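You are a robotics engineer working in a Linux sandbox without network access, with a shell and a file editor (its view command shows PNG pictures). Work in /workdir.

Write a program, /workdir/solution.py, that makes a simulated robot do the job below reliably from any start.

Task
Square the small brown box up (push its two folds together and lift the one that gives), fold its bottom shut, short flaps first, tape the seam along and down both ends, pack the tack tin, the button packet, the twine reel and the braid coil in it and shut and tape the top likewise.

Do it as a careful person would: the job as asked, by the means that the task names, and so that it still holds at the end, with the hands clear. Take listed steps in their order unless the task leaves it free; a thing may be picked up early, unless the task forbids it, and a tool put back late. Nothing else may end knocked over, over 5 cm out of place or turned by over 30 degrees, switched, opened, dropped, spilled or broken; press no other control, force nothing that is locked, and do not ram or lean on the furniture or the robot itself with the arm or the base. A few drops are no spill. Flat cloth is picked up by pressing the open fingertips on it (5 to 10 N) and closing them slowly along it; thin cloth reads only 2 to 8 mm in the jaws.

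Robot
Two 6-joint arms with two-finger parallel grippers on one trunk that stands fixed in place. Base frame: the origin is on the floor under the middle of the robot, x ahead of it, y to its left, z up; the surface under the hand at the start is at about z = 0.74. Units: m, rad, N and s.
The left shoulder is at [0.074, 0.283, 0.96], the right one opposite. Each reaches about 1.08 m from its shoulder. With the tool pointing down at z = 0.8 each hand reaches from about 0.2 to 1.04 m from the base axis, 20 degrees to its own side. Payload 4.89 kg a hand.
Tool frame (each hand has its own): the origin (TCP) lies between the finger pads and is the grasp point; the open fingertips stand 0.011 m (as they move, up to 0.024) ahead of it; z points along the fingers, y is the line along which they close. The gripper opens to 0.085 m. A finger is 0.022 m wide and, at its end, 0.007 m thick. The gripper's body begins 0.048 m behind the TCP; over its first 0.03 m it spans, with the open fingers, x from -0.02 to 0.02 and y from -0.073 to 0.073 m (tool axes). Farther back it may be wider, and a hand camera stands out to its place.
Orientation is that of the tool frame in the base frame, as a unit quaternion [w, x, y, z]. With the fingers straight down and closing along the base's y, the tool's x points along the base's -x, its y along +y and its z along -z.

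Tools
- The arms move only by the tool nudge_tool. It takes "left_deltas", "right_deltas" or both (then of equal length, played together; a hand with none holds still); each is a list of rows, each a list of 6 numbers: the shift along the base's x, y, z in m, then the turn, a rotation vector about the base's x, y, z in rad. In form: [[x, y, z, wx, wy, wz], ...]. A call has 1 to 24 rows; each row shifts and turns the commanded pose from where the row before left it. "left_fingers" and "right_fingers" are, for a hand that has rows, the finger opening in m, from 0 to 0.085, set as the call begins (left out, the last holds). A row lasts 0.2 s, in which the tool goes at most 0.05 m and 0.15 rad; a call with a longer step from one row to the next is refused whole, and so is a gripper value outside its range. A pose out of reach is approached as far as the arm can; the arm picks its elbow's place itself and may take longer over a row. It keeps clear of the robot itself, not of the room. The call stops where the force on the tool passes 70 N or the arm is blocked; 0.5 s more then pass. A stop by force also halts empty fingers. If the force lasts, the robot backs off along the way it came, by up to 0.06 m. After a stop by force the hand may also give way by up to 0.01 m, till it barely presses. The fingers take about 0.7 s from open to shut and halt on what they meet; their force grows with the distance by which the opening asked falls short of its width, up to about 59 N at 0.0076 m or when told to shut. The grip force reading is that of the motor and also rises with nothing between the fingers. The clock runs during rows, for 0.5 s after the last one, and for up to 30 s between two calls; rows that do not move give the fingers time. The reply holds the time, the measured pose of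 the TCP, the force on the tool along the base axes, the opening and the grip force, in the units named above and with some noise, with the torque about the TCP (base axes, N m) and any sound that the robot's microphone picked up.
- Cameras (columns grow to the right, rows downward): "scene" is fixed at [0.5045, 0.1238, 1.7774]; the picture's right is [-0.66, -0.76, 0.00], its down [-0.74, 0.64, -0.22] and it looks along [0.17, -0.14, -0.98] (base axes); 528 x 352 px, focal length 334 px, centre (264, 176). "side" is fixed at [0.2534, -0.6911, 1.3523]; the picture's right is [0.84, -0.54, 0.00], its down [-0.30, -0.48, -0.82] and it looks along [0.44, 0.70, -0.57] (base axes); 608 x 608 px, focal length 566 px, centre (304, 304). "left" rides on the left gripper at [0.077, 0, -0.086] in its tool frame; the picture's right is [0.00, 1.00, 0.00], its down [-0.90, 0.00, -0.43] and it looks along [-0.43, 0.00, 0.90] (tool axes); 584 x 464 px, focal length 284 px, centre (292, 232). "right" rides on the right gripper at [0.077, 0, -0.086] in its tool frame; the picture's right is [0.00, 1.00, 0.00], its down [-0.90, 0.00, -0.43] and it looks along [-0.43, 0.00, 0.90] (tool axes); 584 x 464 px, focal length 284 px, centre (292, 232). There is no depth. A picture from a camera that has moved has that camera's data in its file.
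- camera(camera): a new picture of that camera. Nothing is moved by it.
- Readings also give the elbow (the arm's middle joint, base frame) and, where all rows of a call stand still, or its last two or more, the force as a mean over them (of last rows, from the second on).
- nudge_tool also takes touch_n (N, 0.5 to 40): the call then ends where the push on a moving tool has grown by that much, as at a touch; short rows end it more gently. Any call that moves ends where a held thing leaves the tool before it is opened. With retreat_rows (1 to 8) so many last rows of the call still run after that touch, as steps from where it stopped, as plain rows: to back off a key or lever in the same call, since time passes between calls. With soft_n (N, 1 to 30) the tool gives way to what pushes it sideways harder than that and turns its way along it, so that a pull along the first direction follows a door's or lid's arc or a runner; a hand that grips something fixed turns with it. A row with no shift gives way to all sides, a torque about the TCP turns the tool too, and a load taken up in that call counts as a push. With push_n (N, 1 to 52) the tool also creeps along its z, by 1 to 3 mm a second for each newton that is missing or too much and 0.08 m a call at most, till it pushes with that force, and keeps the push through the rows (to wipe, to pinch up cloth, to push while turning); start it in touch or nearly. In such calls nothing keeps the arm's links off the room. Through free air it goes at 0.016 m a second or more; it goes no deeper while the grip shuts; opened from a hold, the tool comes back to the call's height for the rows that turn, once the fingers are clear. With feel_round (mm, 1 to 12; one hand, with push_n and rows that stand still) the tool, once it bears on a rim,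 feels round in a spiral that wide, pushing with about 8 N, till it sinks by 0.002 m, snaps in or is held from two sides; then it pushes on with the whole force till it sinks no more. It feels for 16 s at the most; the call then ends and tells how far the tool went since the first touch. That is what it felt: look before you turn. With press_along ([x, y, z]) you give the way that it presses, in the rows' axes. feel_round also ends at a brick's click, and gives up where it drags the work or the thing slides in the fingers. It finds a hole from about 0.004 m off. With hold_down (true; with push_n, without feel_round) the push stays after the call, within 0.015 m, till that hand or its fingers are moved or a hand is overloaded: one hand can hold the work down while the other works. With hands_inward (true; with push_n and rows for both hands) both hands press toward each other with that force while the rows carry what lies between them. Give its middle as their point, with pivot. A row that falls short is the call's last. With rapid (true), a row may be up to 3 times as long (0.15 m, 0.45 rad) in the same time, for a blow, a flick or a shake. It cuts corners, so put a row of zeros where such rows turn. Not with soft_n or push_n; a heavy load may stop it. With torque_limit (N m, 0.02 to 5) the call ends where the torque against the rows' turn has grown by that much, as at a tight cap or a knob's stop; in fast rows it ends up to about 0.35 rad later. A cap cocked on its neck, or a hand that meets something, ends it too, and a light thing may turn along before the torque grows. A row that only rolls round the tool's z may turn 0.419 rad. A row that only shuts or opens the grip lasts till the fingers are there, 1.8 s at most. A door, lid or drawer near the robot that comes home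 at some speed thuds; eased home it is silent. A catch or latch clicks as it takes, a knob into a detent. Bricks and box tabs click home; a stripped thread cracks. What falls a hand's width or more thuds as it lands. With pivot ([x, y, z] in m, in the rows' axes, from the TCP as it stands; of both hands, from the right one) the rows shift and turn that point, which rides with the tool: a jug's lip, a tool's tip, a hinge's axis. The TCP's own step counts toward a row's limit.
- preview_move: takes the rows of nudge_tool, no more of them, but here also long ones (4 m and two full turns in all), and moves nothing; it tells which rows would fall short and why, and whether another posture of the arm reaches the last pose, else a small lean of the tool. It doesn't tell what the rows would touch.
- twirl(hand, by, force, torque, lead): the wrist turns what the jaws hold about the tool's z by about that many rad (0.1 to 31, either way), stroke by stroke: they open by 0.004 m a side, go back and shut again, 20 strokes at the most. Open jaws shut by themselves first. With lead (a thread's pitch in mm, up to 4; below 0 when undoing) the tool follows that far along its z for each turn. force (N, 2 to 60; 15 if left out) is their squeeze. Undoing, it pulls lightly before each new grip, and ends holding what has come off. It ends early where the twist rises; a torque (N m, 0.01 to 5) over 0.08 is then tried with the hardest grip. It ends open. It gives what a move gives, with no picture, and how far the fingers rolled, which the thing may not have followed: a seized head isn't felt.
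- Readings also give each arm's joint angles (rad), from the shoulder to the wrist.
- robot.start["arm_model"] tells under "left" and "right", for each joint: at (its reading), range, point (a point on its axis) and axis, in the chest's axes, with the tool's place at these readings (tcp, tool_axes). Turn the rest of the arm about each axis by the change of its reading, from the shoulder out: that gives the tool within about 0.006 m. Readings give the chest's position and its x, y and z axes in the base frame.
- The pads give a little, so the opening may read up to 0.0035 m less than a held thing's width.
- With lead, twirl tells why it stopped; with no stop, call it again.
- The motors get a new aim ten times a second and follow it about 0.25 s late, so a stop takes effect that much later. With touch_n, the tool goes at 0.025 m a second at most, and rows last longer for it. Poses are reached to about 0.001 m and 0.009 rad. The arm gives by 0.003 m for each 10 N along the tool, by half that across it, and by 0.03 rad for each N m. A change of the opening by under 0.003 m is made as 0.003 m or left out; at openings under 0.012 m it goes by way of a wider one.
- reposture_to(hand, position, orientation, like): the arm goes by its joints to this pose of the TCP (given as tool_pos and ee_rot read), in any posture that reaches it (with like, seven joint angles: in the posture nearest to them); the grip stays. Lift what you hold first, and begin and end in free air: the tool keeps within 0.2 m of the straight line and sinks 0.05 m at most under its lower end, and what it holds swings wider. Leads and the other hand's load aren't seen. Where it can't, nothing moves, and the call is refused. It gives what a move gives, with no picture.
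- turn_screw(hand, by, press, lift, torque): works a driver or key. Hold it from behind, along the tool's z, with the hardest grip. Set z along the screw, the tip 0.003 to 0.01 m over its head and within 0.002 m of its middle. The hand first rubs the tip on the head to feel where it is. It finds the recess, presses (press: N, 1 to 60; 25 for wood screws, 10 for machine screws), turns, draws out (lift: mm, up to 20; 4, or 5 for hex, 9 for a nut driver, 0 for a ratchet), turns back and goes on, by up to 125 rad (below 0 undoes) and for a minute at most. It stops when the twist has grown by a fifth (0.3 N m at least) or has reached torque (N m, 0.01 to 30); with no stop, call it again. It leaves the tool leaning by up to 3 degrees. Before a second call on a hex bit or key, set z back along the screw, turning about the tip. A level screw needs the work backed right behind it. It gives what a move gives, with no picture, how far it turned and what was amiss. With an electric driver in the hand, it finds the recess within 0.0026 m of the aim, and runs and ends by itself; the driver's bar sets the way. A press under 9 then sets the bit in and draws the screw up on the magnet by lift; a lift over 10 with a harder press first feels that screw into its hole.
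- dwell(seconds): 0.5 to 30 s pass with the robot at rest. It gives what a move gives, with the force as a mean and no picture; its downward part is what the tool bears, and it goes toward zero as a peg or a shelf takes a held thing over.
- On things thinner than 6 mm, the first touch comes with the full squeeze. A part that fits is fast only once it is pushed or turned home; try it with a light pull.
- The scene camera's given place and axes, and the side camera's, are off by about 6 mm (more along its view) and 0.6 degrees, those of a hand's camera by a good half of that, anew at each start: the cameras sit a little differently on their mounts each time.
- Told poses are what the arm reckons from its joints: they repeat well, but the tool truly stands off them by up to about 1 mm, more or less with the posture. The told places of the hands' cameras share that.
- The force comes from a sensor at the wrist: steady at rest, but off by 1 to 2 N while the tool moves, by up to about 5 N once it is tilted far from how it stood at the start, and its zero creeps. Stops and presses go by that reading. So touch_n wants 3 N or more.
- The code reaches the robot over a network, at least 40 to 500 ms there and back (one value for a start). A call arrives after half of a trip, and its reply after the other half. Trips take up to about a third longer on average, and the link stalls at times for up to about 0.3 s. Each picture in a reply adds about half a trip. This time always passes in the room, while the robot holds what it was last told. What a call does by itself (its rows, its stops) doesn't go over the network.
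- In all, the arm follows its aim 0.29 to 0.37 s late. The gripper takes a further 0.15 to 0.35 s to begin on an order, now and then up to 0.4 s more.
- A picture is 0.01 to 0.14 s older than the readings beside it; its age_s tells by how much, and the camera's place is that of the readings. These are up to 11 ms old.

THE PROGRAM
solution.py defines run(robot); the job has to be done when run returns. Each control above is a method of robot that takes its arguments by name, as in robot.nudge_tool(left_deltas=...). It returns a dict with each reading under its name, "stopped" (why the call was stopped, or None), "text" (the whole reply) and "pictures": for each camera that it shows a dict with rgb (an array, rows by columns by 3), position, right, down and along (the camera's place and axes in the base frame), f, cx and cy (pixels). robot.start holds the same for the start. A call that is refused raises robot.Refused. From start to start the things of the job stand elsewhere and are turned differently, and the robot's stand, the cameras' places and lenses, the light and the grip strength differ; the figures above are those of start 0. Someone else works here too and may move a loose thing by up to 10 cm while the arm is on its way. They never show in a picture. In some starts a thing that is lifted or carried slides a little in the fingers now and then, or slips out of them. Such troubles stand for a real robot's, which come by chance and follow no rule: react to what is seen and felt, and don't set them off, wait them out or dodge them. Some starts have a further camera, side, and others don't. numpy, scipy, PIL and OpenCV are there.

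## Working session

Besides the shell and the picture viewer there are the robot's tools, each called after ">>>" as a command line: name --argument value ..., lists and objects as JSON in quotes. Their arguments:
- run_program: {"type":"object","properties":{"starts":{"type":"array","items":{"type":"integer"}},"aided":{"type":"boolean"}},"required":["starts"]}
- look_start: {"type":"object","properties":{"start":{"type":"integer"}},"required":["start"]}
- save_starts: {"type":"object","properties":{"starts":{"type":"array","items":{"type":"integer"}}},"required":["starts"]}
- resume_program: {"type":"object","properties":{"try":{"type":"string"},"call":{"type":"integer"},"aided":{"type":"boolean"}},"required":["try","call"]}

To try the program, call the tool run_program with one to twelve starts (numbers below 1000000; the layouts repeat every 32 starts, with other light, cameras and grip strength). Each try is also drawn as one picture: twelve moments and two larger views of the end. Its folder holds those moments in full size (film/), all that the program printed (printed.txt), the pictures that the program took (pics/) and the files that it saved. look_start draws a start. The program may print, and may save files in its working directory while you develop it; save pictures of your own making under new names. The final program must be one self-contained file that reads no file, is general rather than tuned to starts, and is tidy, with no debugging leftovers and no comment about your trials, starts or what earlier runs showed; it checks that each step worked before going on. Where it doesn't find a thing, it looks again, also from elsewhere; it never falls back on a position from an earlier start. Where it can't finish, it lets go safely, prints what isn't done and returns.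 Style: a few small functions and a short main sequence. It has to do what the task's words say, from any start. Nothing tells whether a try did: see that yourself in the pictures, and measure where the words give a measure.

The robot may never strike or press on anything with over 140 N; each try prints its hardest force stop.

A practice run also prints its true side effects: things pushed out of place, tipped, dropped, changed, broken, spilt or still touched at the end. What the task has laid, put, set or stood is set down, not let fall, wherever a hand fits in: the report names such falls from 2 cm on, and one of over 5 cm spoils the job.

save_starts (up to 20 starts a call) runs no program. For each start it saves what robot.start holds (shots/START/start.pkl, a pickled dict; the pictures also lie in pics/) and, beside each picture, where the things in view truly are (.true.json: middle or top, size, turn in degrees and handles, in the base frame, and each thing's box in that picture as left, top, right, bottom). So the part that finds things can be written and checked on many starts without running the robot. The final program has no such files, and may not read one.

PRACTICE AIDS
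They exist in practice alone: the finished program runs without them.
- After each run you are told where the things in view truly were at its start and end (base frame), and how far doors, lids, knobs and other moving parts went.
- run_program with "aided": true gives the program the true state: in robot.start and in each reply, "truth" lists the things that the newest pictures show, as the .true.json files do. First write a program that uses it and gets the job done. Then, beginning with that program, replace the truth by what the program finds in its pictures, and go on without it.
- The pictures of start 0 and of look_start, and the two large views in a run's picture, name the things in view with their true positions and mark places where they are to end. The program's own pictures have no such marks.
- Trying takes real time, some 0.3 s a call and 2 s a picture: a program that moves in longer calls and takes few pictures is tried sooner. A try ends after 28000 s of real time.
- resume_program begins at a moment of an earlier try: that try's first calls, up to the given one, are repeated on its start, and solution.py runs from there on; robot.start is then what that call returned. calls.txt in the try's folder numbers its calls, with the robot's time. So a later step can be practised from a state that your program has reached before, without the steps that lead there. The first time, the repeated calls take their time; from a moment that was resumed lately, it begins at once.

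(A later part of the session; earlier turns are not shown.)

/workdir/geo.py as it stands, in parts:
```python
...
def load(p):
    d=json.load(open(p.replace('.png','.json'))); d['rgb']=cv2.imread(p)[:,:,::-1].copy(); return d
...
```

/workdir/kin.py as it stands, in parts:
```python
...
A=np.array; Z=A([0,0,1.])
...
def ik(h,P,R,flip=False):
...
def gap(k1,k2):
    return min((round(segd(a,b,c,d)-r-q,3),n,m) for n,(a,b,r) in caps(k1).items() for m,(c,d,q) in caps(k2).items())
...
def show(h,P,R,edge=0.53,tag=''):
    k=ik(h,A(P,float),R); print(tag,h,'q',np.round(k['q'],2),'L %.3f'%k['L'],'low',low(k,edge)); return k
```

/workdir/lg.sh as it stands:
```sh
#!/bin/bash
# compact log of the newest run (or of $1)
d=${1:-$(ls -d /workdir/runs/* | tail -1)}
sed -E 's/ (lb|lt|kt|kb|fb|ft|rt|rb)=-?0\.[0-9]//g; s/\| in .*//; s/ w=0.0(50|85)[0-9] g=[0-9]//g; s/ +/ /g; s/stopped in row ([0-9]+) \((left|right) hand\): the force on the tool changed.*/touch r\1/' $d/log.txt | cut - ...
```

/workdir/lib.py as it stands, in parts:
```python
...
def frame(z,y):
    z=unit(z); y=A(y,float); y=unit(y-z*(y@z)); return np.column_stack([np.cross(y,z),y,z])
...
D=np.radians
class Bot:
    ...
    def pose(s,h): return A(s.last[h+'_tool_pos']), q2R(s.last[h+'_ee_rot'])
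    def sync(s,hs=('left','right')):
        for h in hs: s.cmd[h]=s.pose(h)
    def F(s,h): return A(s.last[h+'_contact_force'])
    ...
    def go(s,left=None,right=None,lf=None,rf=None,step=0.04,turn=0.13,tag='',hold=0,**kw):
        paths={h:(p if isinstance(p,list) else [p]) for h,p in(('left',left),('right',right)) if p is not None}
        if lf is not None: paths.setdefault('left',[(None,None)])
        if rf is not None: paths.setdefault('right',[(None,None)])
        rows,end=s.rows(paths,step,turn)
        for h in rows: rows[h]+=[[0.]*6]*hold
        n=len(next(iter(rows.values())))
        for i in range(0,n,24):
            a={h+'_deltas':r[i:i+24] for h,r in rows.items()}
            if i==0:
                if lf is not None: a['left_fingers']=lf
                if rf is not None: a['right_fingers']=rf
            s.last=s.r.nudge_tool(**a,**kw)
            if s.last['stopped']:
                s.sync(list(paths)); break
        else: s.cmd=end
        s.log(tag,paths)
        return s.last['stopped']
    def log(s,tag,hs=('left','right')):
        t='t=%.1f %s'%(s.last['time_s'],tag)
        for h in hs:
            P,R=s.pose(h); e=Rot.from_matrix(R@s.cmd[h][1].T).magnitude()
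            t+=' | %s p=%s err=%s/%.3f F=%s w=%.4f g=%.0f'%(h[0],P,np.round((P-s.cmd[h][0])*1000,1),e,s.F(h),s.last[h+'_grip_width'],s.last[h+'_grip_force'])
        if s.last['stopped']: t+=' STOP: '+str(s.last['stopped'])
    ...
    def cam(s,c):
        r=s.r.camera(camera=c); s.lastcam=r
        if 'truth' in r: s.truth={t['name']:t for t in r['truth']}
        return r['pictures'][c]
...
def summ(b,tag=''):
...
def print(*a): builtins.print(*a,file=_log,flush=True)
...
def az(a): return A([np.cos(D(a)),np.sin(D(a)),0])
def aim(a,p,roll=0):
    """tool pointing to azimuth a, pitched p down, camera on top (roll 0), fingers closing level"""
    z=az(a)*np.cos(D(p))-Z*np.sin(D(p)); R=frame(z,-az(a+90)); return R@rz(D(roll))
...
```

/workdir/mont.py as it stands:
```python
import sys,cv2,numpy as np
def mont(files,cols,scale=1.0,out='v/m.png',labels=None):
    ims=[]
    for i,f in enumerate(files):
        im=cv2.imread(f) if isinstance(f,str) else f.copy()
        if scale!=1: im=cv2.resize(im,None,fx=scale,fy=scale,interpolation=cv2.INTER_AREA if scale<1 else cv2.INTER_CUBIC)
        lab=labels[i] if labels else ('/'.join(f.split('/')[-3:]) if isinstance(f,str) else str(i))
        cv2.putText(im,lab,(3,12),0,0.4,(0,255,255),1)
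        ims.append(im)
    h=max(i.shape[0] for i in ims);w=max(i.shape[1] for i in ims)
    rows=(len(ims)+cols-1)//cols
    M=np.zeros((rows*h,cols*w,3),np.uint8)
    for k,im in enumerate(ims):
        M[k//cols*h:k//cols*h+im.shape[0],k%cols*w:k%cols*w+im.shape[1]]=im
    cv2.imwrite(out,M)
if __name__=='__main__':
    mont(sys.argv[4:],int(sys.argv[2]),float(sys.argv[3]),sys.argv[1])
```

View /workdir/v/a.png

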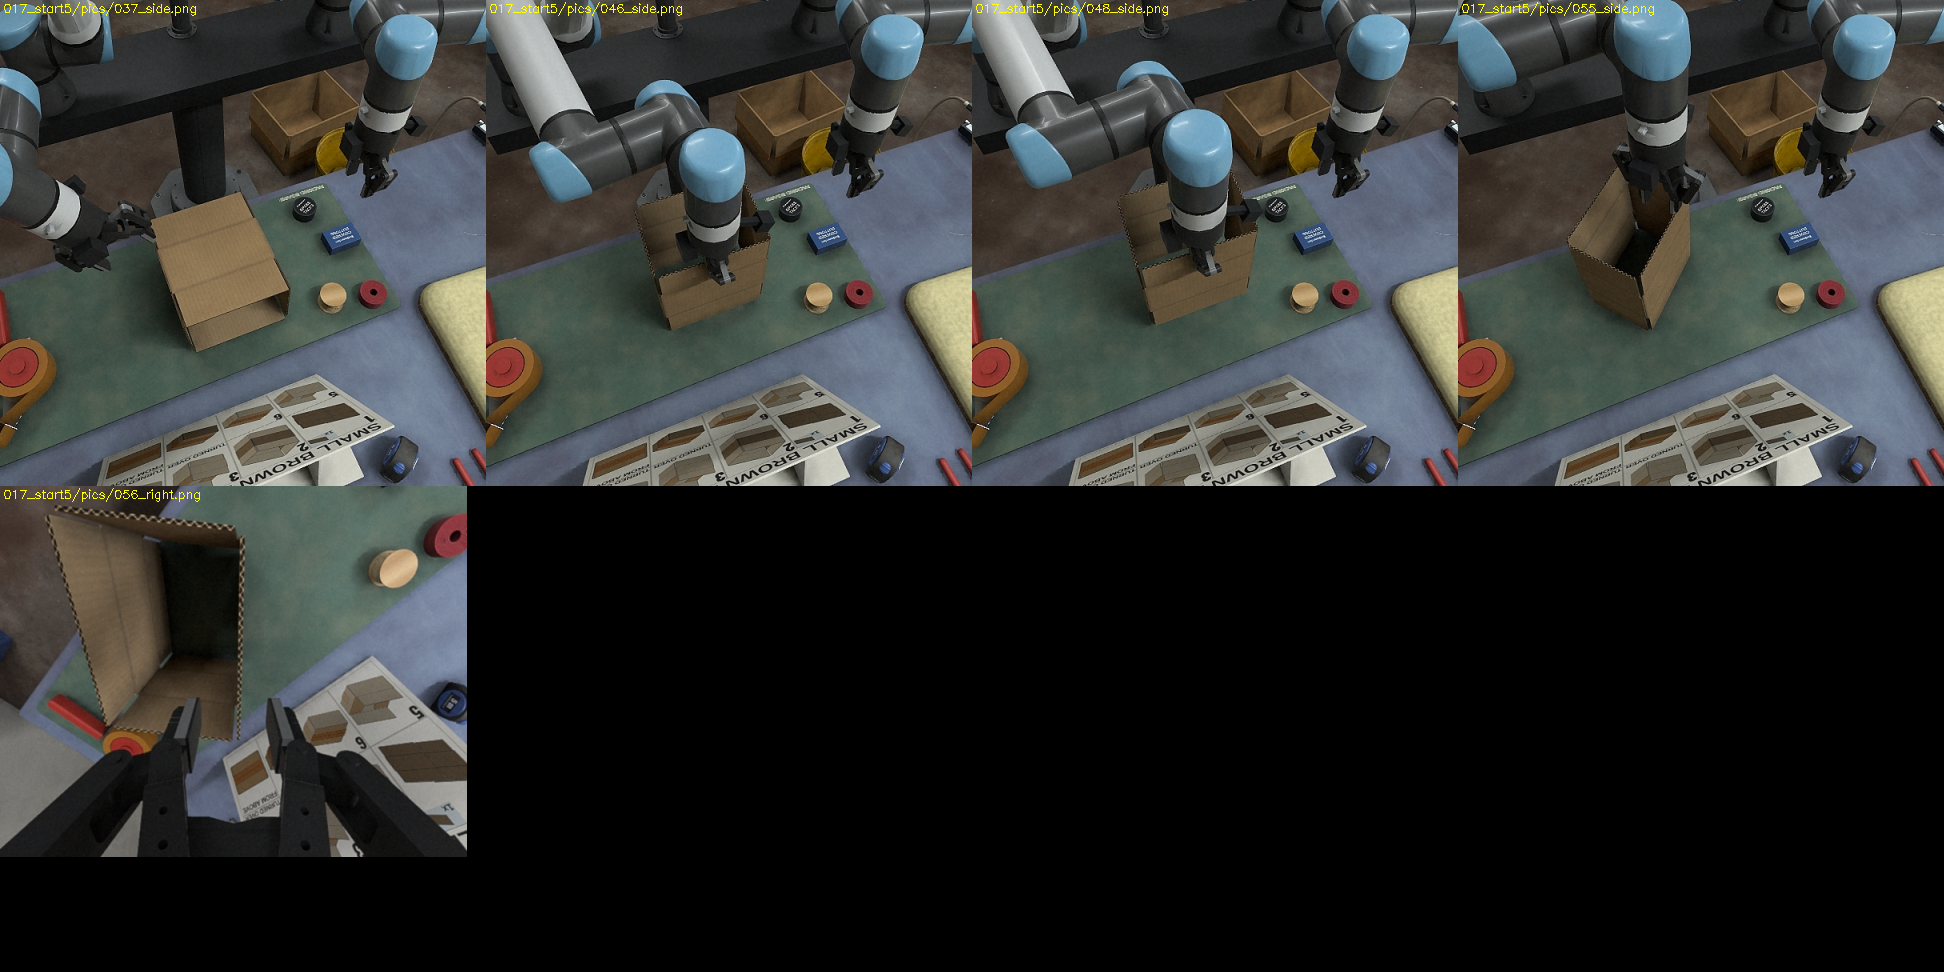

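```bash
cd /workdir; python3 - <<'EOF'
s=open('lib.py').read()
s=s.replace("""        else: s.cmd=end
""","""        else:
            s.cmd=end
            for h in paths:
                P,R=s.pose(h)
                if np.linalg.norm(s.F(h))<5 and not kw and s.last[h+'_grip_width']>0.0235 or 0:
                    if np.linalg.norm(P-end[h][0])>0.004 or Rot.from_matrix(R@end[h][1].T).magnitude()>0.03:
                        print('OFF',h,P-end[h][0],s.last['text'].split('chest axes')[1][60:]); s.sync([h])
""")
s+='''
def tipto(p,N,R,ahead=0.0235,hy=0.0):
    """pose with the fingertips' end face touching the plane through p with normal N"""
    return (A(p)+N*(0.011*abs(R[:,0]@N)+hy*abs(R[:,1]@N))-R[:,2]*ahead,R)
def lean(out,l):
    """tool leaning toward out by l, camera outward"""
    z=-Z*np.cos(D(l))-out*np.sin(D(l)); return frame(z,np.cross(z,out))
'''
open('lib.py','w').write(s)
EOF
cat > solution.py <<'EOF'
import sys,os
sys.path.insert(0,'/workdir')
from lib import *
def run(robot):
    b=Bot(robot); summ(b)
    C=A([0.6725,-0.246,0]); n=az(45); t=az(135)
    def flap(out,d,zh,a,l,r=0.055):
        a=D(a); N=np.cos(a)*out+np.sin(a)*Z
        p=C+out*d+Z*zh+r*(np.cos(a)*Z-np.sin(a)*out)+0.004*N
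        return tipto(p,N,lean(out,l))
    up=lambda q,h,o=0:(q[0]+Z*h+o,q[1])
    def both(o,d,zh,angs,l,**k):
        b.go(left=[flap(o,d,zh,a,l) for a in angs],right=[flap(-o,d,zh,a,l) for a in angs],hold=1,tag=str(angs[-1]),**k); summ(b)
    L,R=flap(t,0.1,0.909,-12,15),flap(-t,0.1,0.909,-12,15)
    b.go(left=up(L,0.1),right=up(R,0.1),lf=0.024,rf=0.024)
    b.go(left=L,right=R,hold=1); summ(b)
    for a0,a1 in((0,30),(30,60),(60,90),(90,110),(110,125),(125,135)):
        both(t,0.1,0.909,np.linspace(a0,a1,5)[1:],15)
    b.cam('side')
    both(t,0.1,0.909,np.linspace(135,70,7)[1:],15)
    b.go(left=up(b.cmd['left'],0.12),right=up(b.cmd['right'],0.12)); summ(b)
    L,R=flap(n,0.07,0.913,-12,25),flap(-n,0.07,0.913,-12,25)
    b.go(left=[up(L,0.1,t*0.12),up(L,0.1)],right=[up(R,0.1,-t*0.12),up(R,0.1)]); b.cam('side')
    b.go(left=L,right=R,hold=1); summ(b)
    def both(o,d,zh,angs,l,**k):
        b.go(left=[flap(o,d,zh,a,l,0.04) for a in angs],right=[flap(-o,d,zh,a,l,0.04) for a in angs],hold=1,tag=str(angs[-1]),**k); summ(b)
    for a0,a1 in((0,30),(30,60),(60,90),(90,97)):
        both(n,0.07,0.913,np.linspace(a0,a1,5)[1:],25)
    b.cam('side')
    both(n,0.07,0.913,np.linspace(97,20,7)[1:],25)
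    b.go(left=up(b.cmd['left'],0.12),right=up(b.cmd['right'],0.12)); summ(b)
    b.cam('side')
EOF
python3 - <<'EOF'
import os; os.chdir('/tmp')
import sys; sys.path.insert(0,'/workdir')
from lib import *
import builtins; print=builtins.print
from kin import *
C=A([0.6725,-0.246,0.93]); n=az(45); t=az(135)
for o,d,l in((t,0.055,15),(n,0.03,25)):
    a=show('left',C+o*d,lean(o,l)); c=show('right',C-o*d,lean(-o,l)); print(gap(a,c))
EOF
tail -1 runs/017_start5/calls.txt
```

```text
 left q [ 0.66  0.8   1.07  2.14  1.54 -0.12] L 0.702 low (np.float64(0.21), 'kn')
 right q [-0.06  0.55  1.38  1.73  1.4  -2.44] L 0.631 low (np.float64(0.21), 'kn')
(np.float64(0.039), 'bx', 'bx')
 left q [ 0.53  1.32  0.    1.21  1.15 -1.85] L 0.825 low (np.float64(0.2), 'cam')
 right q [-0.1   0.26  2.    2.55  1.24 -0.84] L 0.442 low (np.float64(0.2), 'cam')
(np.float64(0.02), 'bx', 'bx')
41 79.4 s camera
```

```bash
cd /workdir; cat > lay.py <<'EOF'
import json,numpy as np
def truth(i):
    out={}
    for c in('scene','side','left','right'):
        j=json.load(open(f'/workdir/shots/{i}/pics/000_{c}.true.json'))
        j=j if isinstance(j,list) else [v for k,v in j.items() if isinstance(v,list) and v and isinstance(v[0],dict)][0]
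        for t in j: out[t['name']]=t
    return out
ITEMS=['tack tin','button packet','twine reel','braid coil']
EOF
python3 - <<'EOF'
import os; os.chdir('/tmp')
import sys; sys.path.insert(0,'/workdir')
from lib import *
import builtins; print=builtins.print
from kin import *
from lay import *
for z in(0.755,0.86,0.93):
    row=[]
    for p in(90,80,70,60,50,40,30):
        for d in np.arange(1.15,0.7,-0.005):
            R=aim(-45,p,180); tip=A([0.06,0.42,z])+d*az(-45)
            if ik('left',tip-R[:,2]*0.022,R)['L']<0.80: row.append('%d:%.3f'%(p,d)); break
    print(z,row)
for i in range(32):
    t=truth(i); B=A(t['packing board']['centre'][:2]); f=A(t['small brown box']['centre'][:2])
    it=[np.round((A(t[n]['centre'][:2])-B)*100).astype(int).tolist() for n in ITEMS if n in t]
    print(i,B,'d=%.2f'%np.hypot(B[0]-0.08-0.06,B[1]+0.03-0.42),'flat',np.round((f-B)*100).astype(int),int(t['small brown box']['yaw']+90),it)
EOF
```

```text
0.755 ['90:0.905', '80:0.950', '70:0.990', '60:1.025', '50:1.050', '40:1.065', '30:1.070']
0.86 ['90:0.890', '80:0.940', '70:0.985', '60:1.025', '50:1.055', '40:1.075', '30:1.085']
0.93 ['90:0.875', '80:0.925', '70:0.970', '60:1.015', '50:1.045', '40:1.070', '30:1.085']Traceback (most recent call last):
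  File "<stdin>", line 15, in <module>
KeyError: 'small brown box'
```

```bash
cd /workdir; python3 - <<'EOF'
import numpy as np
from lay import *
A=np.array
for i in range(32):
    t=truth(i); B=A(t['packing board']['centre'][:2]); w=t['small brown box back wall']; f=A(w['centre'][:2])
    it=[np.round((A(t[n]['centre'][:2])-B)*100).astype(int).tolist() for n in ITEMS if n in t]
    g=t.get('red tape gun')
    print(i,B,'d=%.2f'%np.hypot(B[0]-0.08-0.06,B[1]+0.03-0.42),'back',np.round((f-B)*100).astype(int),int(w['yaw']),it,g and (np.round((A(g['centre'][:2])-B)*100).astype(int).tolist(),int(g['yaw'])))
EOF
```

```text
Traceback (most recent call last):
  File "<stdin>", line 8, in <module>
KeyError: 'yaw'
```

```bash
cd /workdir; python3 - <<'EOF'
import numpy as np
from lay import *
A=np.array
print(truth(3)['small brown box back wall'])
for i in range(32):
    t=truth(i); B=A(t['packing board']['centre'][:2]); w=t['small brown box back wall']; f=A(w['centre'][:2])
    it=[np.round((A(t[n]['centre'][:2])-B)*100).astype(int).tolist() for n in ITEMS if n in t]
    g=t.get('red tape gun')
    print(i,B,'d=%.2f'%np.hypot(B[0]-0.08-0.06,B[1]+0.03-0.42),np.round((f-B)*100).astype(int),str(it).replace(' ',''),g and (np.round((A(g['centre'][:2])-B)*100).astype(int).tolist(),int(g['yaw'])))
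EOF
```

```text
Traceback (most recent call last):
  File "<stdin>", line 4, in <module>
KeyError: 'small brown box back wall'
```

```bash
cd /workdir; python3 - <<'EOF'
import numpy as np
from lay import *
A=np.array
print(list(truth(3)))
for i in range(32):
    t=truth(i); B=A(t['packing board']['centre'][:2]); w=[v for k,v in t.items() if 'brown box' in k and 'leaf' not in k and 'centre' in v]
    f=np.mean([v['centre'][:2] for v in w],0)
    it=[np.round((A(t[n]['centre'][:2])-B)*100).astype(int).tolist() for n in ITEMS if n in t]
    g=t.get('red tape gun')
    print(i,B,'d=%.2f'%np.hypot(B[0]-0.08-0.06,B[1]+0.03-0.42),np.round((f-B)*100).astype(int),str(it).replace(' ',''),g and (np.round((A(g['centre'][:2])-B)*100).astype(int).tolist(),int(g['yaw'])))
EOF
```

```text
['small brown box', 'tack tin', 'small brown box inside', 'button packet', 'twine reel', 'braid coil', 'small brown box left bottom flap', 'small brown box front bottom flap', 'small brown box back bottom flap']
0 [ 0.73 -0.18] d=0.82 [-3 -7] [[2,45],[-10,36],[14,30],[6,36]] None
1 [ 0.78 -0.33] d=0.96 [-2 -2] [[4,32],[-11,43],[14,28],[6,46]] None
2 [ 0.78 -0.23] d=0.89 [-2 -2] [[1,23],[-4,34],[13,22],[14,36]] NoneTraceback (most recent call last):
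  File "<stdin>", line 6, in <module>
KeyError: 'packing board'
```

```bash
cd /workdir; python3 - <<'EOF'
import numpy as np
from lay import *
A=np.array
for i in range(32):
    t=truth(i); g=t.get('red tape gun'); l=t.get('brown box leaflet')
    B=A(t['packing board']['centre'][:2]) if 'packing board' in t else A(g['centre'][:2])+[0.002,0.325] if g else A(l['centre'][:2])-[0.335,0] if l else None
    f=A(t['small brown box']['centre'][:2])-[0,0.07] if 'small brown box' in t else A([np.nan]*2)
    s=' '
    if B is None: B=f+[0.005,0]; s='~'
    it=[np.round((A(t[n]['centre'][:2])-B)*100).astype(int).tolist() for n in ITEMS if n in t]
    print(i,s,B.round(2),'d=%.2f'%np.hypot(B[0]-0.08-0.06,B[1]+0.03-0.42),np.round((f-B)*100),str(it).replace(' ',''))
EOF
```

```text
0   [ 0.73 -0.18] d=0.82 [nan nan] [[2,45],[-10,36],[14,30],[6,36]]
1   [ 0.78 -0.33] d=0.96 [-1.  0.] [[4,32],[-11,43],[14,28],[6,46]]
2   [ 0.78 -0.23] d=0.89 [-1.  0.] [[1,23],[-4,34],[13,22],[14,36]]
3 ~ [ 0.88 -0.33] d=1.03 [-1.  0.] [[-4,39],[-16,39],[14,27],[12,37]]
4   [ 0.88 -0.28] d=1.00 [-1.  0.] [[-14,23],[-6,34],[13,26],[16,37]]
5   [ 0.73 -0.28] d=0.89 [-1.  0.] [[-11,35],[-1,39],[12,30],[14,39]]
6   [ 0.83 -0.28] d=0.97 [nan nan] [[-3,24],[0,35],[12,21],[13,38]]
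7   [ 0.88 -0.23] d=0.97 [-1.  0.] [[-12,24],[-11,39],[15,33],[7,45]]
8   [ 0.78 -0.28] d=0.93 [-1.  0.] [[-17,33],[-3,46],[14,30],[7,38]]
9   [ 0.88 -0.3 ] d=1.01 [-1. -0.] [[-4,26],[-13,38],[7,28],[10,42]]
10   [ 0.83 -0.18] d=0.89 [-1.  0.] [[-1,26],[-13,22],[14,21],[6,42]]
11   [ 0.78 -0.13] d=0.82 [-1.  0.] [[-15,23],[-10,42],[8,29],[12,38]]
12 ~ [ 0.86 -0.35] d=1.03 [-1.  0.] [[-13,22],[-8,48],[11,27],[10,46]]
13   [ 0.73 -0.28] d=0.89 [-1.  0.] [[2,26],[-7,25],[12,24],[6,40]]
14   [ 0.88 -0.29] d=1.00 [nan nan] [[-10,22],[-7,40],[16,29],[6,41]]
15   [ 0.88 -0.24] d=0.97 [-1. -0.] [[-2,44],[-8,31],[9,22],[6,39]]
16   [ 0.88 -0.33] d=1.03 [-1.  0.] [[-7,39],[-15,31],[14,30],[6,45]]
17   [ 0.83 -0.18] d=0.89 [-1.  0.] [[-11,25],[-2,28],[11,26],[6,36]]
18   [ 0.78 -0.29] d=0.93 [-1. -0.] [[-11,22],[-13,37],[10,25],[11,43]]
19   [ 0.72 -0.18] d=0.82 [-0.  0.] [[-14,31],[-3,33],[9,23],[8,37]]
20   [ 0.83 -0.23] d=0.93 [nan nan] [[-13,44],[-16,27],[12,27],[11,37]]
21   [ 0.72 -0.24] d=0.86 [-1. -0.] [[3,45],[-10,27],[15,28],[6,36]]
22   [ 0.78 -0.24] d=0.89 [-7. -1.] [[3,33],[-16,29],[14,22],[10,41]]
23   [ 0.78 -0.19] d=0.86 [-1.  0.] [[-13,23],[-7,41],[8,23],[6,43]]
24   [ 0.83 -0.18] d=0.89 [nan nan] [[-17,24],[0,25],[13,24],[13,36]]
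25   [ 0.82 -0.3 ] d=0.97 [nan nan] [[-13,28],[1,37],[10,25],[16,38]]
26   [ 0.78 -0.28] d=0.93 [-1.  0.] [[-3,43],[-6,32],[7,27],[14,37]]
27   [ 0.77 -0.3 ] d=0.94 [-1. -0.] [[-2,27],[0,42],[11,21],[11,38]]
28   [ 0.88 -0.28] d=1.00 [-1.  0.] [[-14,21],[-7,42],[15,24],[15,39]]
29   [ 0.78 -0.23] d=0.89 [-1.  0.] [[-10,27],[-4,42],[11,26],[12,36]]
30   [ 0.83 -0.28] d=0.96 [-1.  0.] [[-16,26],[-12,42],[14,29],[5,22]]
31   [ 0.83 -0.16] d=0.89 [-2. -6.] [[-16,35],[-4,37],[10,20],[8,40]]
```

```bash
cd /workdir; python3 - <<'EOF'
s=open('solution.py').read()
i=s.index("    L,R=flap(n,0.07")
s=s[:i]+'''    RL=aim(-45,50,180); RR=lean(-n,35)
    def lg(out,a,R,r=0.04):
        a=D(a); N=np.cos(a)*out+np.sin(a)*Z
        return tipto(C+0.05*t+out*0.07+Z*0.913+r*(np.cos(a)*Z-np.sin(a)*out)+0.004*N,N,R,hy=0.007+(0.012 if R is RR else 0))
    L,R=lg(n,-15,RL,0.055),lg(-n,-15,RR,0.055)
    b.go(left=[up(L,0.1,t*0.05),up(L,0.1)],right=[up(R,0.1,-t*0.12),up(R,0.1)],lf=0.0)
    b.go(left=L,right=R,hold=1); summ(b); b.cam('side')
    def both(angs):
        r=lambda a:np.interp(a,[0,60],[0.055,0.04])
        b.go(left=[lg(n,a,RL,r(a)) for a in angs],right=[lg(-n,a,RR,r(a)) for a in angs],hold=1,tag=str(angs[-1])); summ(b)
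    for a0,a1 in((0,30),(30,60),(60,90),(90,97)): both(np.linspace(a0,a1,5)[1:])
    b.cam('side')
    both(np.linspace(97,20,7)[1:])
    b.go(left=up(b.cmd['left'],0.12),right=up(b.cmd['right'],0.12)); summ(b)
    b.cam('side')
    for k,v in T(b).items(): print(k,v.get('centre'),v.get('yaw'),v.get('tilt'),v.get('now'))
'''
open('solution.py','w').write(s)
EOF
```

```text
(no output)
```

>>> resume_program --try "runs/017_start5" --call 41 --aided true

```text
start 5: the program ran to its end; ended at 105 s after 23 calls; force stops 0; side effects: none; picture: runs/018_start5/film.png
truly, at the start (base frame, m): small brown box middle [0.725, -0.21, 0.748], turned -90.0 degrees; tack tin middle [0.617, 0.068, 0.761], turned 115.0 degrees; small brown box inside top [0.683, -0.21, 0.819], turned -90.0 degrees; button packet middle [0.72, 0.11, 0.761], turned -90.0 degrees; twine reel middle [0.845, 0.021, 0.765], turned 82.0 degrees; braid coil middle [0.867, 0.107, 0.758], turned -62.0 degrees; small brown box back wall middle [0.725, -0.35, 0.757], turned to 178.0 degrees (shut 90.0, open 0.0); small brown box back bottom flap middle [0.641, -0.35, 0.757], turned to 0.0 degrees (shut 90.0, open 0.0); small brown box back top flap middle [0.809, -0.35, 0.757], turned to 0.0 degrees (shut 90.0, open 0.0); packing board middle [0.73, -0.28, 0.743], turned -90.0 degrees; red tape gun middle [0.728, -0.605, 0.775], turned 0.0 degrees; small brown box front bottom flap middle [0.641, -0.21, 0.748], turned to 0.0 degrees (shut 90.0, open 0.0); small brown box left wall middle [0.725, -0.18, 0.754], turned to 2.0 degrees (shut 90.0, open 0.0); small brown box left bottom flap middle [0.645, -0.18, 0.754], turned to 0.0 degrees (shut 90.0, open 0.0); small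 brown box front top flap middle [0.809, -0.21, 0.748], turned to 0.0 degrees (shut 90.0, open 0.0); small brown box left top flap middle [0.805, -0.18, 0.754], turned to 0.0 degrees (shut 90.0, open 0.0)
truly, at the end (base frame, m): small brown box middle [0.618, -0.293, 0.865], turned -45.0 degrees; tack tin middle [0.617, 0.068, 0.761], turned 115.0 degrees; small brown box inside top [0.668, -0.242, 0.907], turned -45.0 degrees; button packet middle [0.72, 0.11, 0.761], turned -90.0 degrees; twine reel middle [0.845, 0.021, 0.765], turned 82.0 degrees; braid coil middle [0.867, 0.107, 0.758], turned -62.0 degrees; small brown box left bottom flap middle [0.602, -0.176, 0.945], turned to 0.8 degrees (shut 90.0, open 0.0); small brown box back bottom flap middle [0.729, -0.201, 0.949], turned to -1.3 degrees (shut 90.0, open 0.0); small brown box front bottom flap middle [0.618, -0.293, 0.949], turned to 0.1 degrees (shut 90.0, open 0.0); small brown box right bottom flap middle [0.745, -0.319, 0.945], turned to -0.0 degrees (shut 90.0, open 0.0); small brown box left wall middle [0.601, -0.175, 0.865], turned to 84.0 degrees (shut 90.0, open 0.0); small brown box back wall middle [0.729, -0.202, 0.865], turned to 96.0 degrees (shut 90.0, open 0.0); small brown box right wall middle [0.745, -0.319, 0.865], turned to 84.0 degrees (shut 90.0, open 0.0); small brown box left top flap middle [0.601, -0.175, 0.785], turned to 0.0 degrees (shut 90.0, open 0.0); small brown box back top flap middle [0.729, -0.202, 0.781], turned to 0.3 degrees (shut 90.0, open 0.0); small brown box front top flap middle [0.618, -0.293, 0.781], turned to 0.2 degrees (shut 90.0, open 0.0)
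truly, parts that move: small brown box back wall turns from 90 (shut) to 0 (open) degrees: 178 at the start, 92.8 to 178 on the way, 96 at the end; small brown box back bottom flap turns from 90 (shut) to 0 (open) degrees: 0 at the start, -2.2 to 0.6 on the way, -1.3 at the end; small brown box back top flap turns from 90 (shut) to 0 (open) degrees: 0 at the start, 0 to 0.3 on the way, 0.3 at the end; small brown box front bottom flap turns from 90 (shut) to 0 (open) degrees: 0 at the start, 0 to 0.1 on the way, 0.1 at the end; small brown box left wall turns from 90 (shut) to 0 (open) degrees: 2 at the start, 2 to 87.2 on the way, 84 at the end; small brown box left bottom flap turns from 90 (shut) to 0 (open) degrees: 0 at the start, 0 to 7.9 on the way, 0.8 at the end; small brown box front top flap turns from 90 (shut) to 0 (open) degrees: 0 at the start, 0 to 0.4 on the way, 0.2 at the end; small brown box left top flap turns from 90 (shut) to 0 (open) degrees: 0 at the start, 0 to 0 on the way, 0 at the end
```

```bash
cd /workdir; ./lg.sh | head -52; d=$(ls -d runs/*|tail -1); python3 mont.py v/a.png 4 0.8 $d/pics/*.png
```

```text
 TR kb=-1.3 kw=95.5 rw=84.5 lw=84.5 | B [0.617, -0.292, 0.865] yaw -45.0 tilt 90 
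OFF left [ 0.0238 0.0418 -0.0158] 
OFF right [-0.0082 0.0291 0.0001] 
t=85.1 | l p=[ 0.6028 -0.1107 1.0666] err=[0. 0. 0.]/0.000 F=[ 0.4 -0.7 -0.3] w=0.0244 g=0 | r p=[ 0.7578 -0.3104 1.0825] err=[0. 0. 0.]/0.000 F=[-0.3 -0.1 0.3] w=0.0240 g=0
OFF left [0.02 0.0345 0.0707] 
OFF right [-0.0079 0.028 0.0991] 
t=86.1 | l p=[ 0.599 -0.118 1.0531] err=[0. 0. 0.]/0.000 F=[ 0.5 -0.5 0. ] w=0.0244 g=0 | r p=[ 0.7581 -0.3115 1.0815] err=[0. 0. 0.]/0.000 F=[-0.1 -0.1 0. ] w=0.0240 g=0
 TR kb=-1.3 lw=84.5 rw=84.5 kw=95.5 | B [0.617, -0.292, 0.865] yaw -45.0 tilt 90 
OFF left [-0.0118 0.0574 0.0571] 
OFF right [ 0.0227 -0.0026 0.0952] 
t=87.1 30.0 | l p=[ 0.5979 -0.1258 1.0423] err=[0. 0. 0.]/0.000 F=[-0.3 -0.4 -0.1] w=0.0244 g=0 | r p=[ 0.758 -0.3114 1.0804] err=[0. 0. 0.]/0.000 F=[-0.9 -0.3 -0.8] w=0.0240 g=0
 TR kb=-1.3 lw=84.5 rw=84.5 kw=95.5 | B [0.617, -0.292, 0.865] yaw -45.0 tilt 90 
OFF left [-0.0276 0.0661 0.0669] 
OFF right [ 0.0415 -0.023 0.1144] 
t=88.0 60.0 | l p=[ 0.6011 -0.1361 1.032 ] err=[0. 0. 0.]/0.000 F=[ 0.3 -0.5 -0.7] w=0.0244 g=0 | r p=[ 0.7578 -0.3128 1.0795] err=[0. 0. 0.]/0.000 F=[-0.2 -0.2 0.5] w=0.0240 g=0
 TR kb=-1.3 lw=84.5 rw=84.5 kw=95.5 | B [0.617, -0.292, 0.865] yaw -45.0 tilt 90 
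OFF left [-0.0305 0.0625 0.0815] 
OFF right [ 0.048 -0.0311 0.14 ] 
t=89.0 90.0 | l p=[ 0.6059 -0.1474 1.02 ] err=[0. 0. 0.]/0.000 F=[ 0. -0.3 -0.7] w=0.0244 g=0 | r p=[ 0.7566 -0.3132 1.0785] err=[0. 0. 0.]/0.000 F=[-0.7 -0.6 -0.2] w=0.0240 g=0
 TR kb=-1.3 lw=84.5 kw=95.5 rw=84.5 | B [0.617, -0.292, 0.865] yaw -45.0 tilt 90 
OFF left [-0.0252 0.0513 0.0835] 
OFF right [ 0.0475 -0.0319 0.1537] 
t=90.0 110.0 | l p=[ 0.6113 -0.1587 1.0061] err=[0. 0. 0.]/0.000 F=[ 0.7 -0.2 -0.2] w=0.0244 g=0 | r p=[ 0.756 -0.3139 1.0763] err=[0. 0. 0.]/0.000 F=[-0.7 -0.6 -0.5] w=0.0240 g=0
 TR kb=-1.3 lw=84.5 kw=95.5 rw=84.5 | B [0.617, -0.292, 0.865] yaw -45.0 tilt 90 
OFF right [ 0.0447 -0.0296 0.1646] , 1.0]]
t=91.7 125.0 | l p=[ 0.6153 -0.1678 1.003 ] err=[-19.1 40.1 92.7]/0.039 F=[ 1. -0.3 17.5] w=0.0220 g=2 | r p=[ 0.7553 -0.3137 1.0749] err=[0. 0. 0.]/0.000 F=[ 0. 0.4 -0.4] w=0.0240 g=0
 TR lb=7.9 kb=-1.3 lw=84.6 kw=95.4 rw=84.6 | B [0.617, -0.292, 0.865] yaw -45.0 tilt 90 
OFF right [ 0.0415 -0.0284 0.1696] , 1.0]]
t=93.3 135.0 | l p=[ 0.615 -0.1681 1.0026] err=[-16.8 37.2 100.2]/0.039 F=[ 0.7 -1.1 19.6] w=0.0240 g=2 | r p=[ 0.7547 -0.3151 1.072 ] err=[0. 0. 0.]/0.000 F=[ 0. -0.7 0.2] w=0.0240 g=0
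 TR lb=7.9 kb=-1.3 lw=84.6 kw=95.4 rw=84.6 | B [0.617, -0.292, 0.865] yaw -45.0 tilt 90 
OFF right [ 0.0419 -0.0292 0.1149] , 1.0]]
t=94.5 70.0 | l p=[ 0.6154 -0.168 1.0027] err=[-17.4 38.3 47.5]/0.039 F=[ 0. -1.5 16.2] w=0.0236 g=1 | r p=[ 0.7541 -0.3149 1.0701] err=[0. 0. 0.]/0.000 F=[-0.1 -1.1 0. ] w=0.0240 g=0
 TR lb=7.9 kb=-1.3 lw=84.6 kw=95.4 rw=84.6 | B [0.617, -0.292, 0.865] yaw -45.0 tilt 90 
t=96.0 | l p=[ 0.6152 -0.1673 1.1128] err=[-17.6 39. 37.6]/0.041 F=[ 0.5 -0.5 -0.8] w=0.0232 g=0 | r p=[ 0.7543 -0.3154 1.1903] err=[ 0.2 -0.5 0.2]/0.002 F=[-0.5 -0.7 -0.9] w=0.0240 g=0
 TR kb=-1.3 lw=84.0 kw=96.0 rw=84.0 | B [0.618, -0.293, 0.865] yaw -45.0 tilt 90 
OFF right [ 0.1953 -0.0277 0.1068] 
t=97.7 | l p=[ 0.6169 -0.1611 1.1126] err=[-77.7 -29.3 31.7]/0.433 F=[ 0.1 -0.6 -0.9] w=0.0000 g=36 | r p=[ 0.7536 -0.3172 1.1885] err=[0. 0. 0.]/0.000 F=[-0.5 -0.4 -0.4] w=0.0240 g=0
OFF right [ 0.1937 -0.0285 0.2062] 
t=98.6 | l p=[ 0.6166 -0.161 1.1073] err=[-78. -29.2 126.4]/0.433 F=[ 0.4 -0.5 -0.8] w=0.0000 g=36 | r p=[ 0.752 -0.318 1.1879] err=[0. 0. 0.]/0.000 F=[ 0.4 -0.2 -0.1] w=0.0240 g=0
 TR kb=-1.3 lw=84.0 kw=96.0 rw=84.0 | B [0.618, -0.293, 0.865] yaw -45.0 tilt 90 
OFF right [ 0.1608 -0.061 0.2082] 
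t=99.8 30.0 | l p=[ 0.6163 -0.1625 1.1073] err=[-51.2 -3.6 128.4]/0.433 F=[ 0.5 -0.7 -0.7] w=0.0000 g=36 | r p=[ 0.7504 -0.3192 1.1859] err=[0. 0. 0.]/0.000 F=[-0.3 -0.5 -0.5] w=0.0240 g=0
 TR kb=-1.3 lw=84.0 kw=96.0 rw=84.0 | B [0.618, -0.293, 0.865] yaw -45.0 tilt 90 
OFF right [ 0.1484 -0.0727 0.2283] 
t=100.7 60.0 | l p=[ 0.6164 -0.1624 1.1074] err=[-39.9 7.7 144.6]/0.433 F=[ 0.6 -0.7 -0.5] w=0.0000 g=36 | r p=[ 0.7493 -0.3196 1.1848] err=[0. 0. 0.]/0.000 F=[-0.1 0.2 0.9] w=0.0240 g=0
 TR kb=-1.3 lw=84.0 kw=96.0 rw=84.0 | B [0.618, -0.293, 0.865] yaw -45.0 tilt 90 
OFF right [ 0.1418 -0.0789 0.2409] 
t=101.7 90.0 | l p=[ 0.6163 -0.1625 1.1074] err=[-31.4 16.3 165.3]/0.433 F=[ 0.4 -0.7 -0.6] w=0.0000 g=36 | r p=[ 0.7482 -0.3203 1.1835] err=[0. 0. 0.]/0.000 F=[-0.2 -0.2 -0.5] w=0.0240 g=0
 TR kb=-1.3 lw=84.0 kw=96.0 rw=84.0 | B [0.618, -0.293, 0.865] yaw -45.0 tilt 90 
OFF right [ 0.1394 -0.0804 0.2421] 
t=102.6 97.0 | l p=[ 0.6164 -0.1623 1.1065] err=[-30.5 17.3 168.6]/0.433 F=[ 0.5 -0.2 -0.3] w=0.0000 g=36 | r p=[ 0.7466 -0.321 1.1808] err=[0. 0. 0.]/0.000 F=[ 0.5 -0.4 -0.6] w=0.0240 g=0
 TR kb=-1.3 lw=84.0 kw=96.0 rw=84.0 | B [0.618, -0.293, 0.865] yaw -45.0 tilt 90 
```

View /workdir/v/a.png

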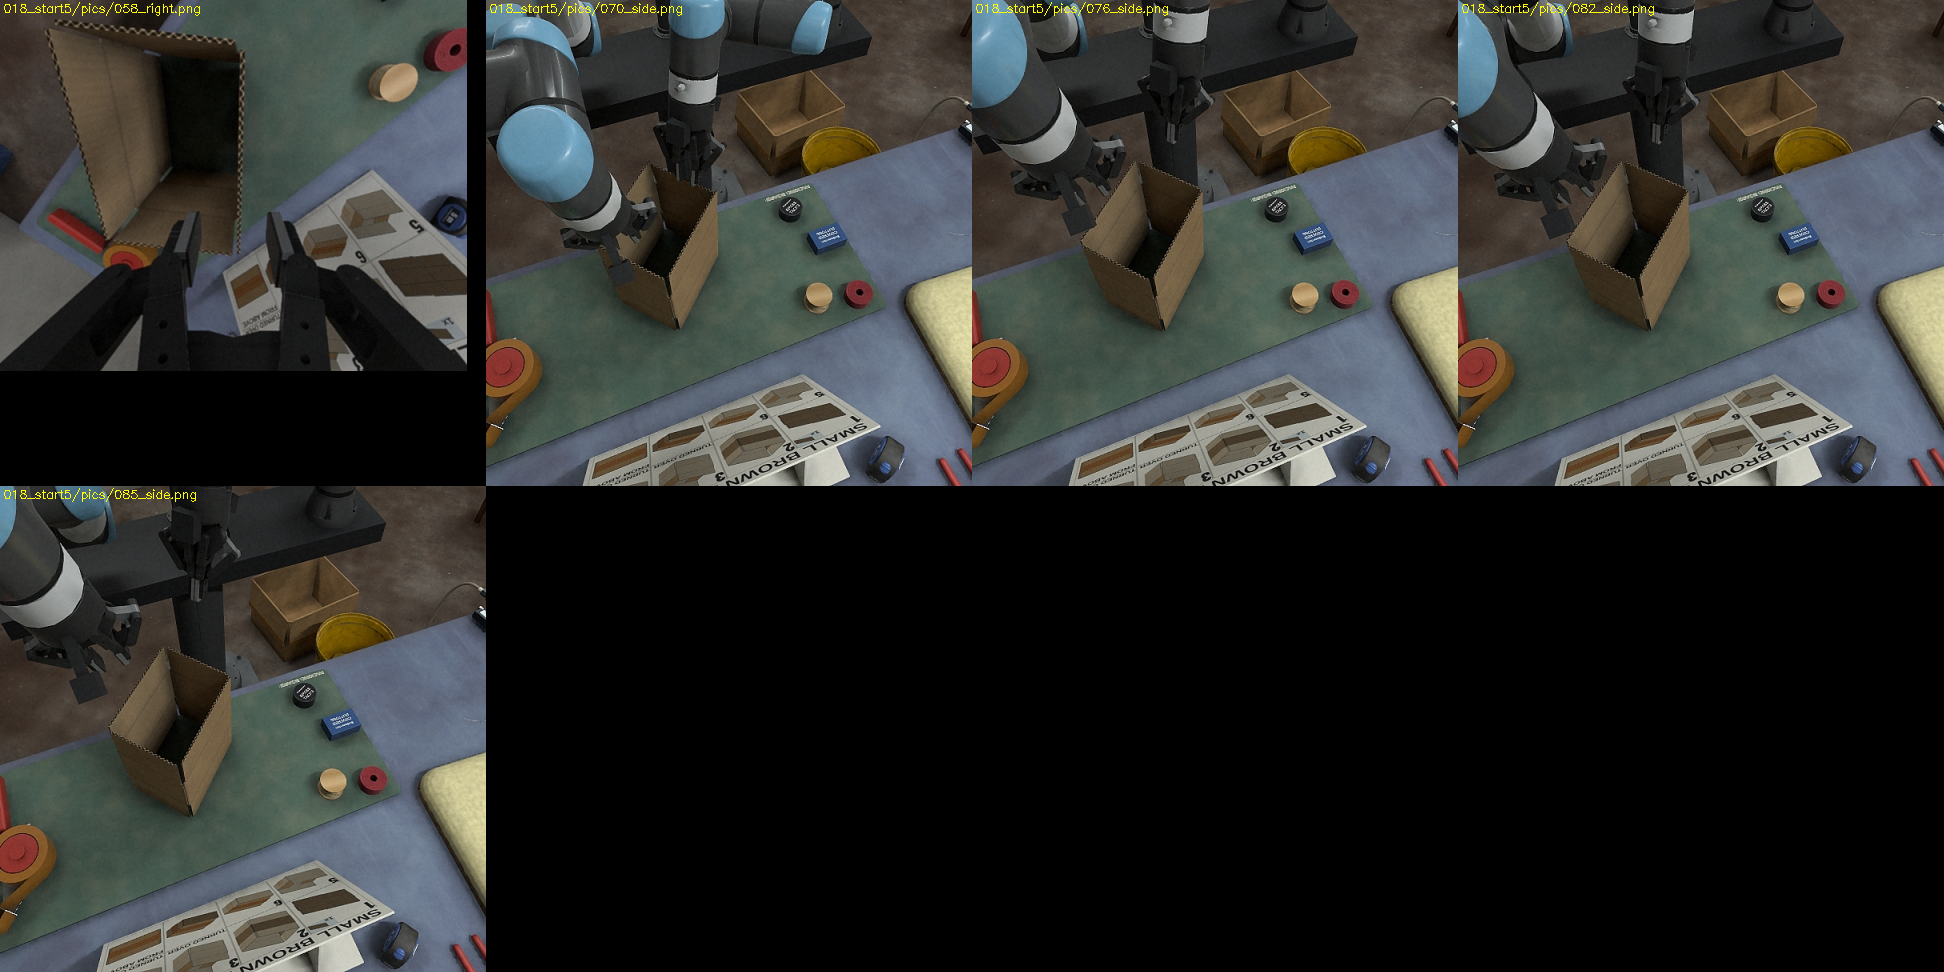

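```bash
cd /workdir; cat > solution.py <<'EOF'
import sys,os
sys.path.insert(0,'/workdir')
from lib import *
def run(robot):
    b=Bot(robot); summ(b)
    C=A([0.6725,-0.246,0]); n=az(45); t=az(135)
    def flap(out,d,zh,a,l,r=0.055):
        a=D(a); N=np.cos(a)*out+np.sin(a)*Z
        p=C+out*d+Z*zh+r*(np.cos(a)*Z-np.sin(a)*out)+0.004*N
        return tipto(p,N,lean(out,l))
    up=lambda q,h,o=0:(q[0]+Z*h+o,q[1])
    L,R=flap(t,0.1,0.909,-12,15),flap(-t,0.1,0.909,-12,15)
    rows,_=b.rows({'left':[up(L,0.1)],'right':[up(R,0.1)]}); print(len(rows['left']))
    r=robot.preview_move(left_deltas=rows['left'][:24],right_deltas=rows['right'][:24]); print(r)
    r=robot.nudge_tool(left_deltas=rows['left'][:24],right_deltas=rows['right'][:24]); print(r['text']); print(r.keys())
EOF
```

```text
(no output)
```

>>> resume_program --try "runs/017_start5" --call 41

```text
start 5: the program ran to its end; ended at 84 s after 2 calls; force stops 0; side effects: none; picture: runs/019_start5/film.png
truly, at the start (base frame, m): small brown box middle [0.725, -0.21, 0.748], turned -90.0 degrees; tack tin middle [0.617, 0.068, 0.761], turned 115.0 degrees; small brown box inside top [0.683, -0.21, 0.819], turned -90.0 degrees; button packet middle [0.72, 0.11, 0.761], turned -90.0 degrees; twine reel middle [0.845, 0.021, 0.765], turned 82.0 degrees; braid coil middle [0.867, 0.107, 0.758], turned -62.0 degrees; small brown box back wall middle [0.725, -0.35, 0.757], turned to 178.0 degrees (shut 90.0, open 0.0); small brown box back bottom flap middle [0.641, -0.35, 0.757], turned to 0.0 degrees (shut 90.0, open 0.0); small brown box back top flap middle [0.809, -0.35, 0.757], turned to 0.0 degrees (shut 90.0, open 0.0); packing board middle [0.73, -0.28, 0.743], turned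 -90.0 degrees; red tape gun middle [0.728, -0.605, 0.775], turned 0.0 degrees; small brown box front bottom flap middle [0.641, -0.21, 0.748], turned to 0.0 degrees (shut 90.0, open 0.0); small brown box left wall middle [0.725, -0.18, 0.754], turned to 2.0 degrees (shut 90.0, open 0.0); small brown box left bottom flap middle [0.645, -0.18, 0.754], turned to 0.0 degrees (shut 90.0, open 0.0); small brown box front top flap middle [0.809, -0.21, 0.748], turned to 0.0 degrees (shut 90.0, open 0.0); small brown box left top flap middle [0.805, -0.18, 0.754], turned to 0.0 degrees (shut 90.0, open 0.0)
truly, at the end (base frame, m): small brown box middle [0.617, -0.292, 0.865], turned -45.0 degrees; tack tin middle [0.617, 0.068, 0.761], turned 115.0 degrees; small brown box inside top [0.668, -0.241, 0.907], turned -45.0 degrees; button packet middle [0.72, 0.11, 0.761], turned -90.0 degrees; twine reel middle [0.845, 0.021, 0.765], turned 82.0 degrees; braid coil middle [0.867, 0.107, 0.758], turned -62.0 degrees; small brown box right bottom flap middle [0.744, -0.318, 0.945], turned to -0.0 degrees (shut 90.0, open 0.0); small brown box left bottom flap middle [0.6, -0.174, 0.945], turned to 0.0 degrees (shut 90.0, open 0.0); small brown box back bottom flap middle [0.728, -0.2, 0.949], turned to -1.3 degrees (shut 90.0, open 0.0); small brown box front bottom flap middle [0.617, -0.292, 0.949], turned to 0.1 degrees (shut 90.0, open 0.0); small brown box left wall middle [0.6, -0.174, 0.865], turned to 84.5 degrees (shut 90.0, open 0.0); small brown box right wall middle [0.744, -0.318, 0.865], turned to 84.5 degrees (shut 90.0, open 0.0); small brown box back wall middle [0.728, -0.2, 0.865], turned to 95.5 degrees (shut 90.0, open 0.0); small brown box left top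 flap middle [0.6, -0.174, 0.785], turned to 0.0 degrees (shut 90.0, open 0.0); small brown box right top flap middle [0.744, -0.318, 0.785], turned to -0.0 degrees (shut 90.0, open 0.0); small brown box back top flap middle [0.728, -0.2, 0.781], turned to 0.1 degrees (shut 90.0, open 0.0)
truly, parts that move: small brown box back wall turns from 90 (shut) to 0 (open) degrees: 178 at the start, 95.5 to 178 on the way, 95.5 at the end; small brown box back bottom flap turns from 90 (shut) to 0 (open) degrees: 0 at the start, -1.3 to 0 on the way, -1.3 at the end; small brown box back top flap turns from 90 (shut) to 0 (open) degrees: 0 at the start, 0 to 0.1 on the way, 0.1 at the end; small brown box front bottom flap turns from 90 (shut) to 0 (open) degrees: 0 at the start, 0 to 0.1 on the way, 0.1 at the end; small brown box left wall turns from 90 (shut) to 0 (open) degrees: 2 at the start, 2 to 84.5 on the way, 84.5 at the end; small brown box left bottom flap turns from 90 (shut) to 0 (open) degrees: 0 at the start, 0 to 0 on the way, 0 at the end; small brown box front top flap turns from 90 (shut) to 0 (open) degrees: 0 at the start, 0 to 0 on the way, 0 at the end; small brown box left top flap turns from 90 (shut) to 0 (open) degrees: 0 at the start, 0 to 0 on the way, 0 at the end
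```

```bash
cd /workdir; W=900 ./lg.sh
```

```text
 TR 
25
{'stopped': None, 'text': 'right hand would fall short: row 20, 21, 22, 23, 24 (row 20: joint 6 at its end (1 is at the shoulder); short by 0.004 m and 0.122 rad; another posture of the arm reaches the last pose)', 'right hand would fall short': 'row 20, 21, 22, 23, 24 (row 20: joint 6 at its end (1 is at the shoulder); short by 0.004 m and 0.122 rad; another posture of the arm reaches the last pose)', 'pictures': {}}
time_s: 84.3
left_tool_pos: [0.6086, -0.1008, 1.0636]
left_ee_rot: [0.1, 0.453, 0.885, -0.039]
left_contact_force: [0.3, -0.1, -0.6]
left_wrist_torque: [-0.01, 0.05, -0.02]
left_grip_width: 0.0504
left_grip_force: 0.0
left_joint angles: [0.562, 0.504, 0.0, 1.201, 1.913, 1.511, -0.379]
left_elbow: [0.2302, 0.304, 1.3321]
right_tool_pos: [0.756, -0.308, 1.0825]
right_ee_rot: [-0.055, 0.991, 0.001, -0.12]
right_contact_force: [-0.8, -0.1, 0.3]
right_wrist_torque: [0.02, -0.12, -0.03]
right_grip_width: 0.04
right_grip_force: 0.1
right_joint angles: [-0.065, 0.66, 0.0, 0.796, 1.208, 1.478, 3.063]
right_elbow: [0.32, -0.43, 1.2961]
right hand out of reach, approached as far as the arm can: row 20 (row 20: joint 6 at its end (1 is at the shoulder); short by 0.004 m and 0.122 rad)
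left joints allow a turn about the tool's z of: [2.618, -3.316]
right joints allow a turn about the tool's z of: [0.0, -6.109]
chest position: [-0.0001, -0.0001, 0.9599]
chest axes: [[1.0, 0.0, 0.0], [0.0, 1.0, 0.0], [0.0, 0.0, 1.0]]
dict_keys(['stopped', 'text', 'time_s', 'left_tool_pos', 'left_ee_rot', 'left_contact_force', 'left_wrist_torque', 'left_grip_width', 'left_grip_force', 'left_joint angles', 'left_elbow', 'right_tool_pos', 'right_ee_rot', 'right_contact_force', 'right_wrist_torque', 'right_grip_width', 'right_grip_force', 'right_joint angles', 'right_elbow', 'right hand out of reach, approached as far as the arm can', "left joints allow a turn about the tool's z of", "right joints allow a turn about the tool's z of", 'chest position', 'chest axes', 'pictures'])
```

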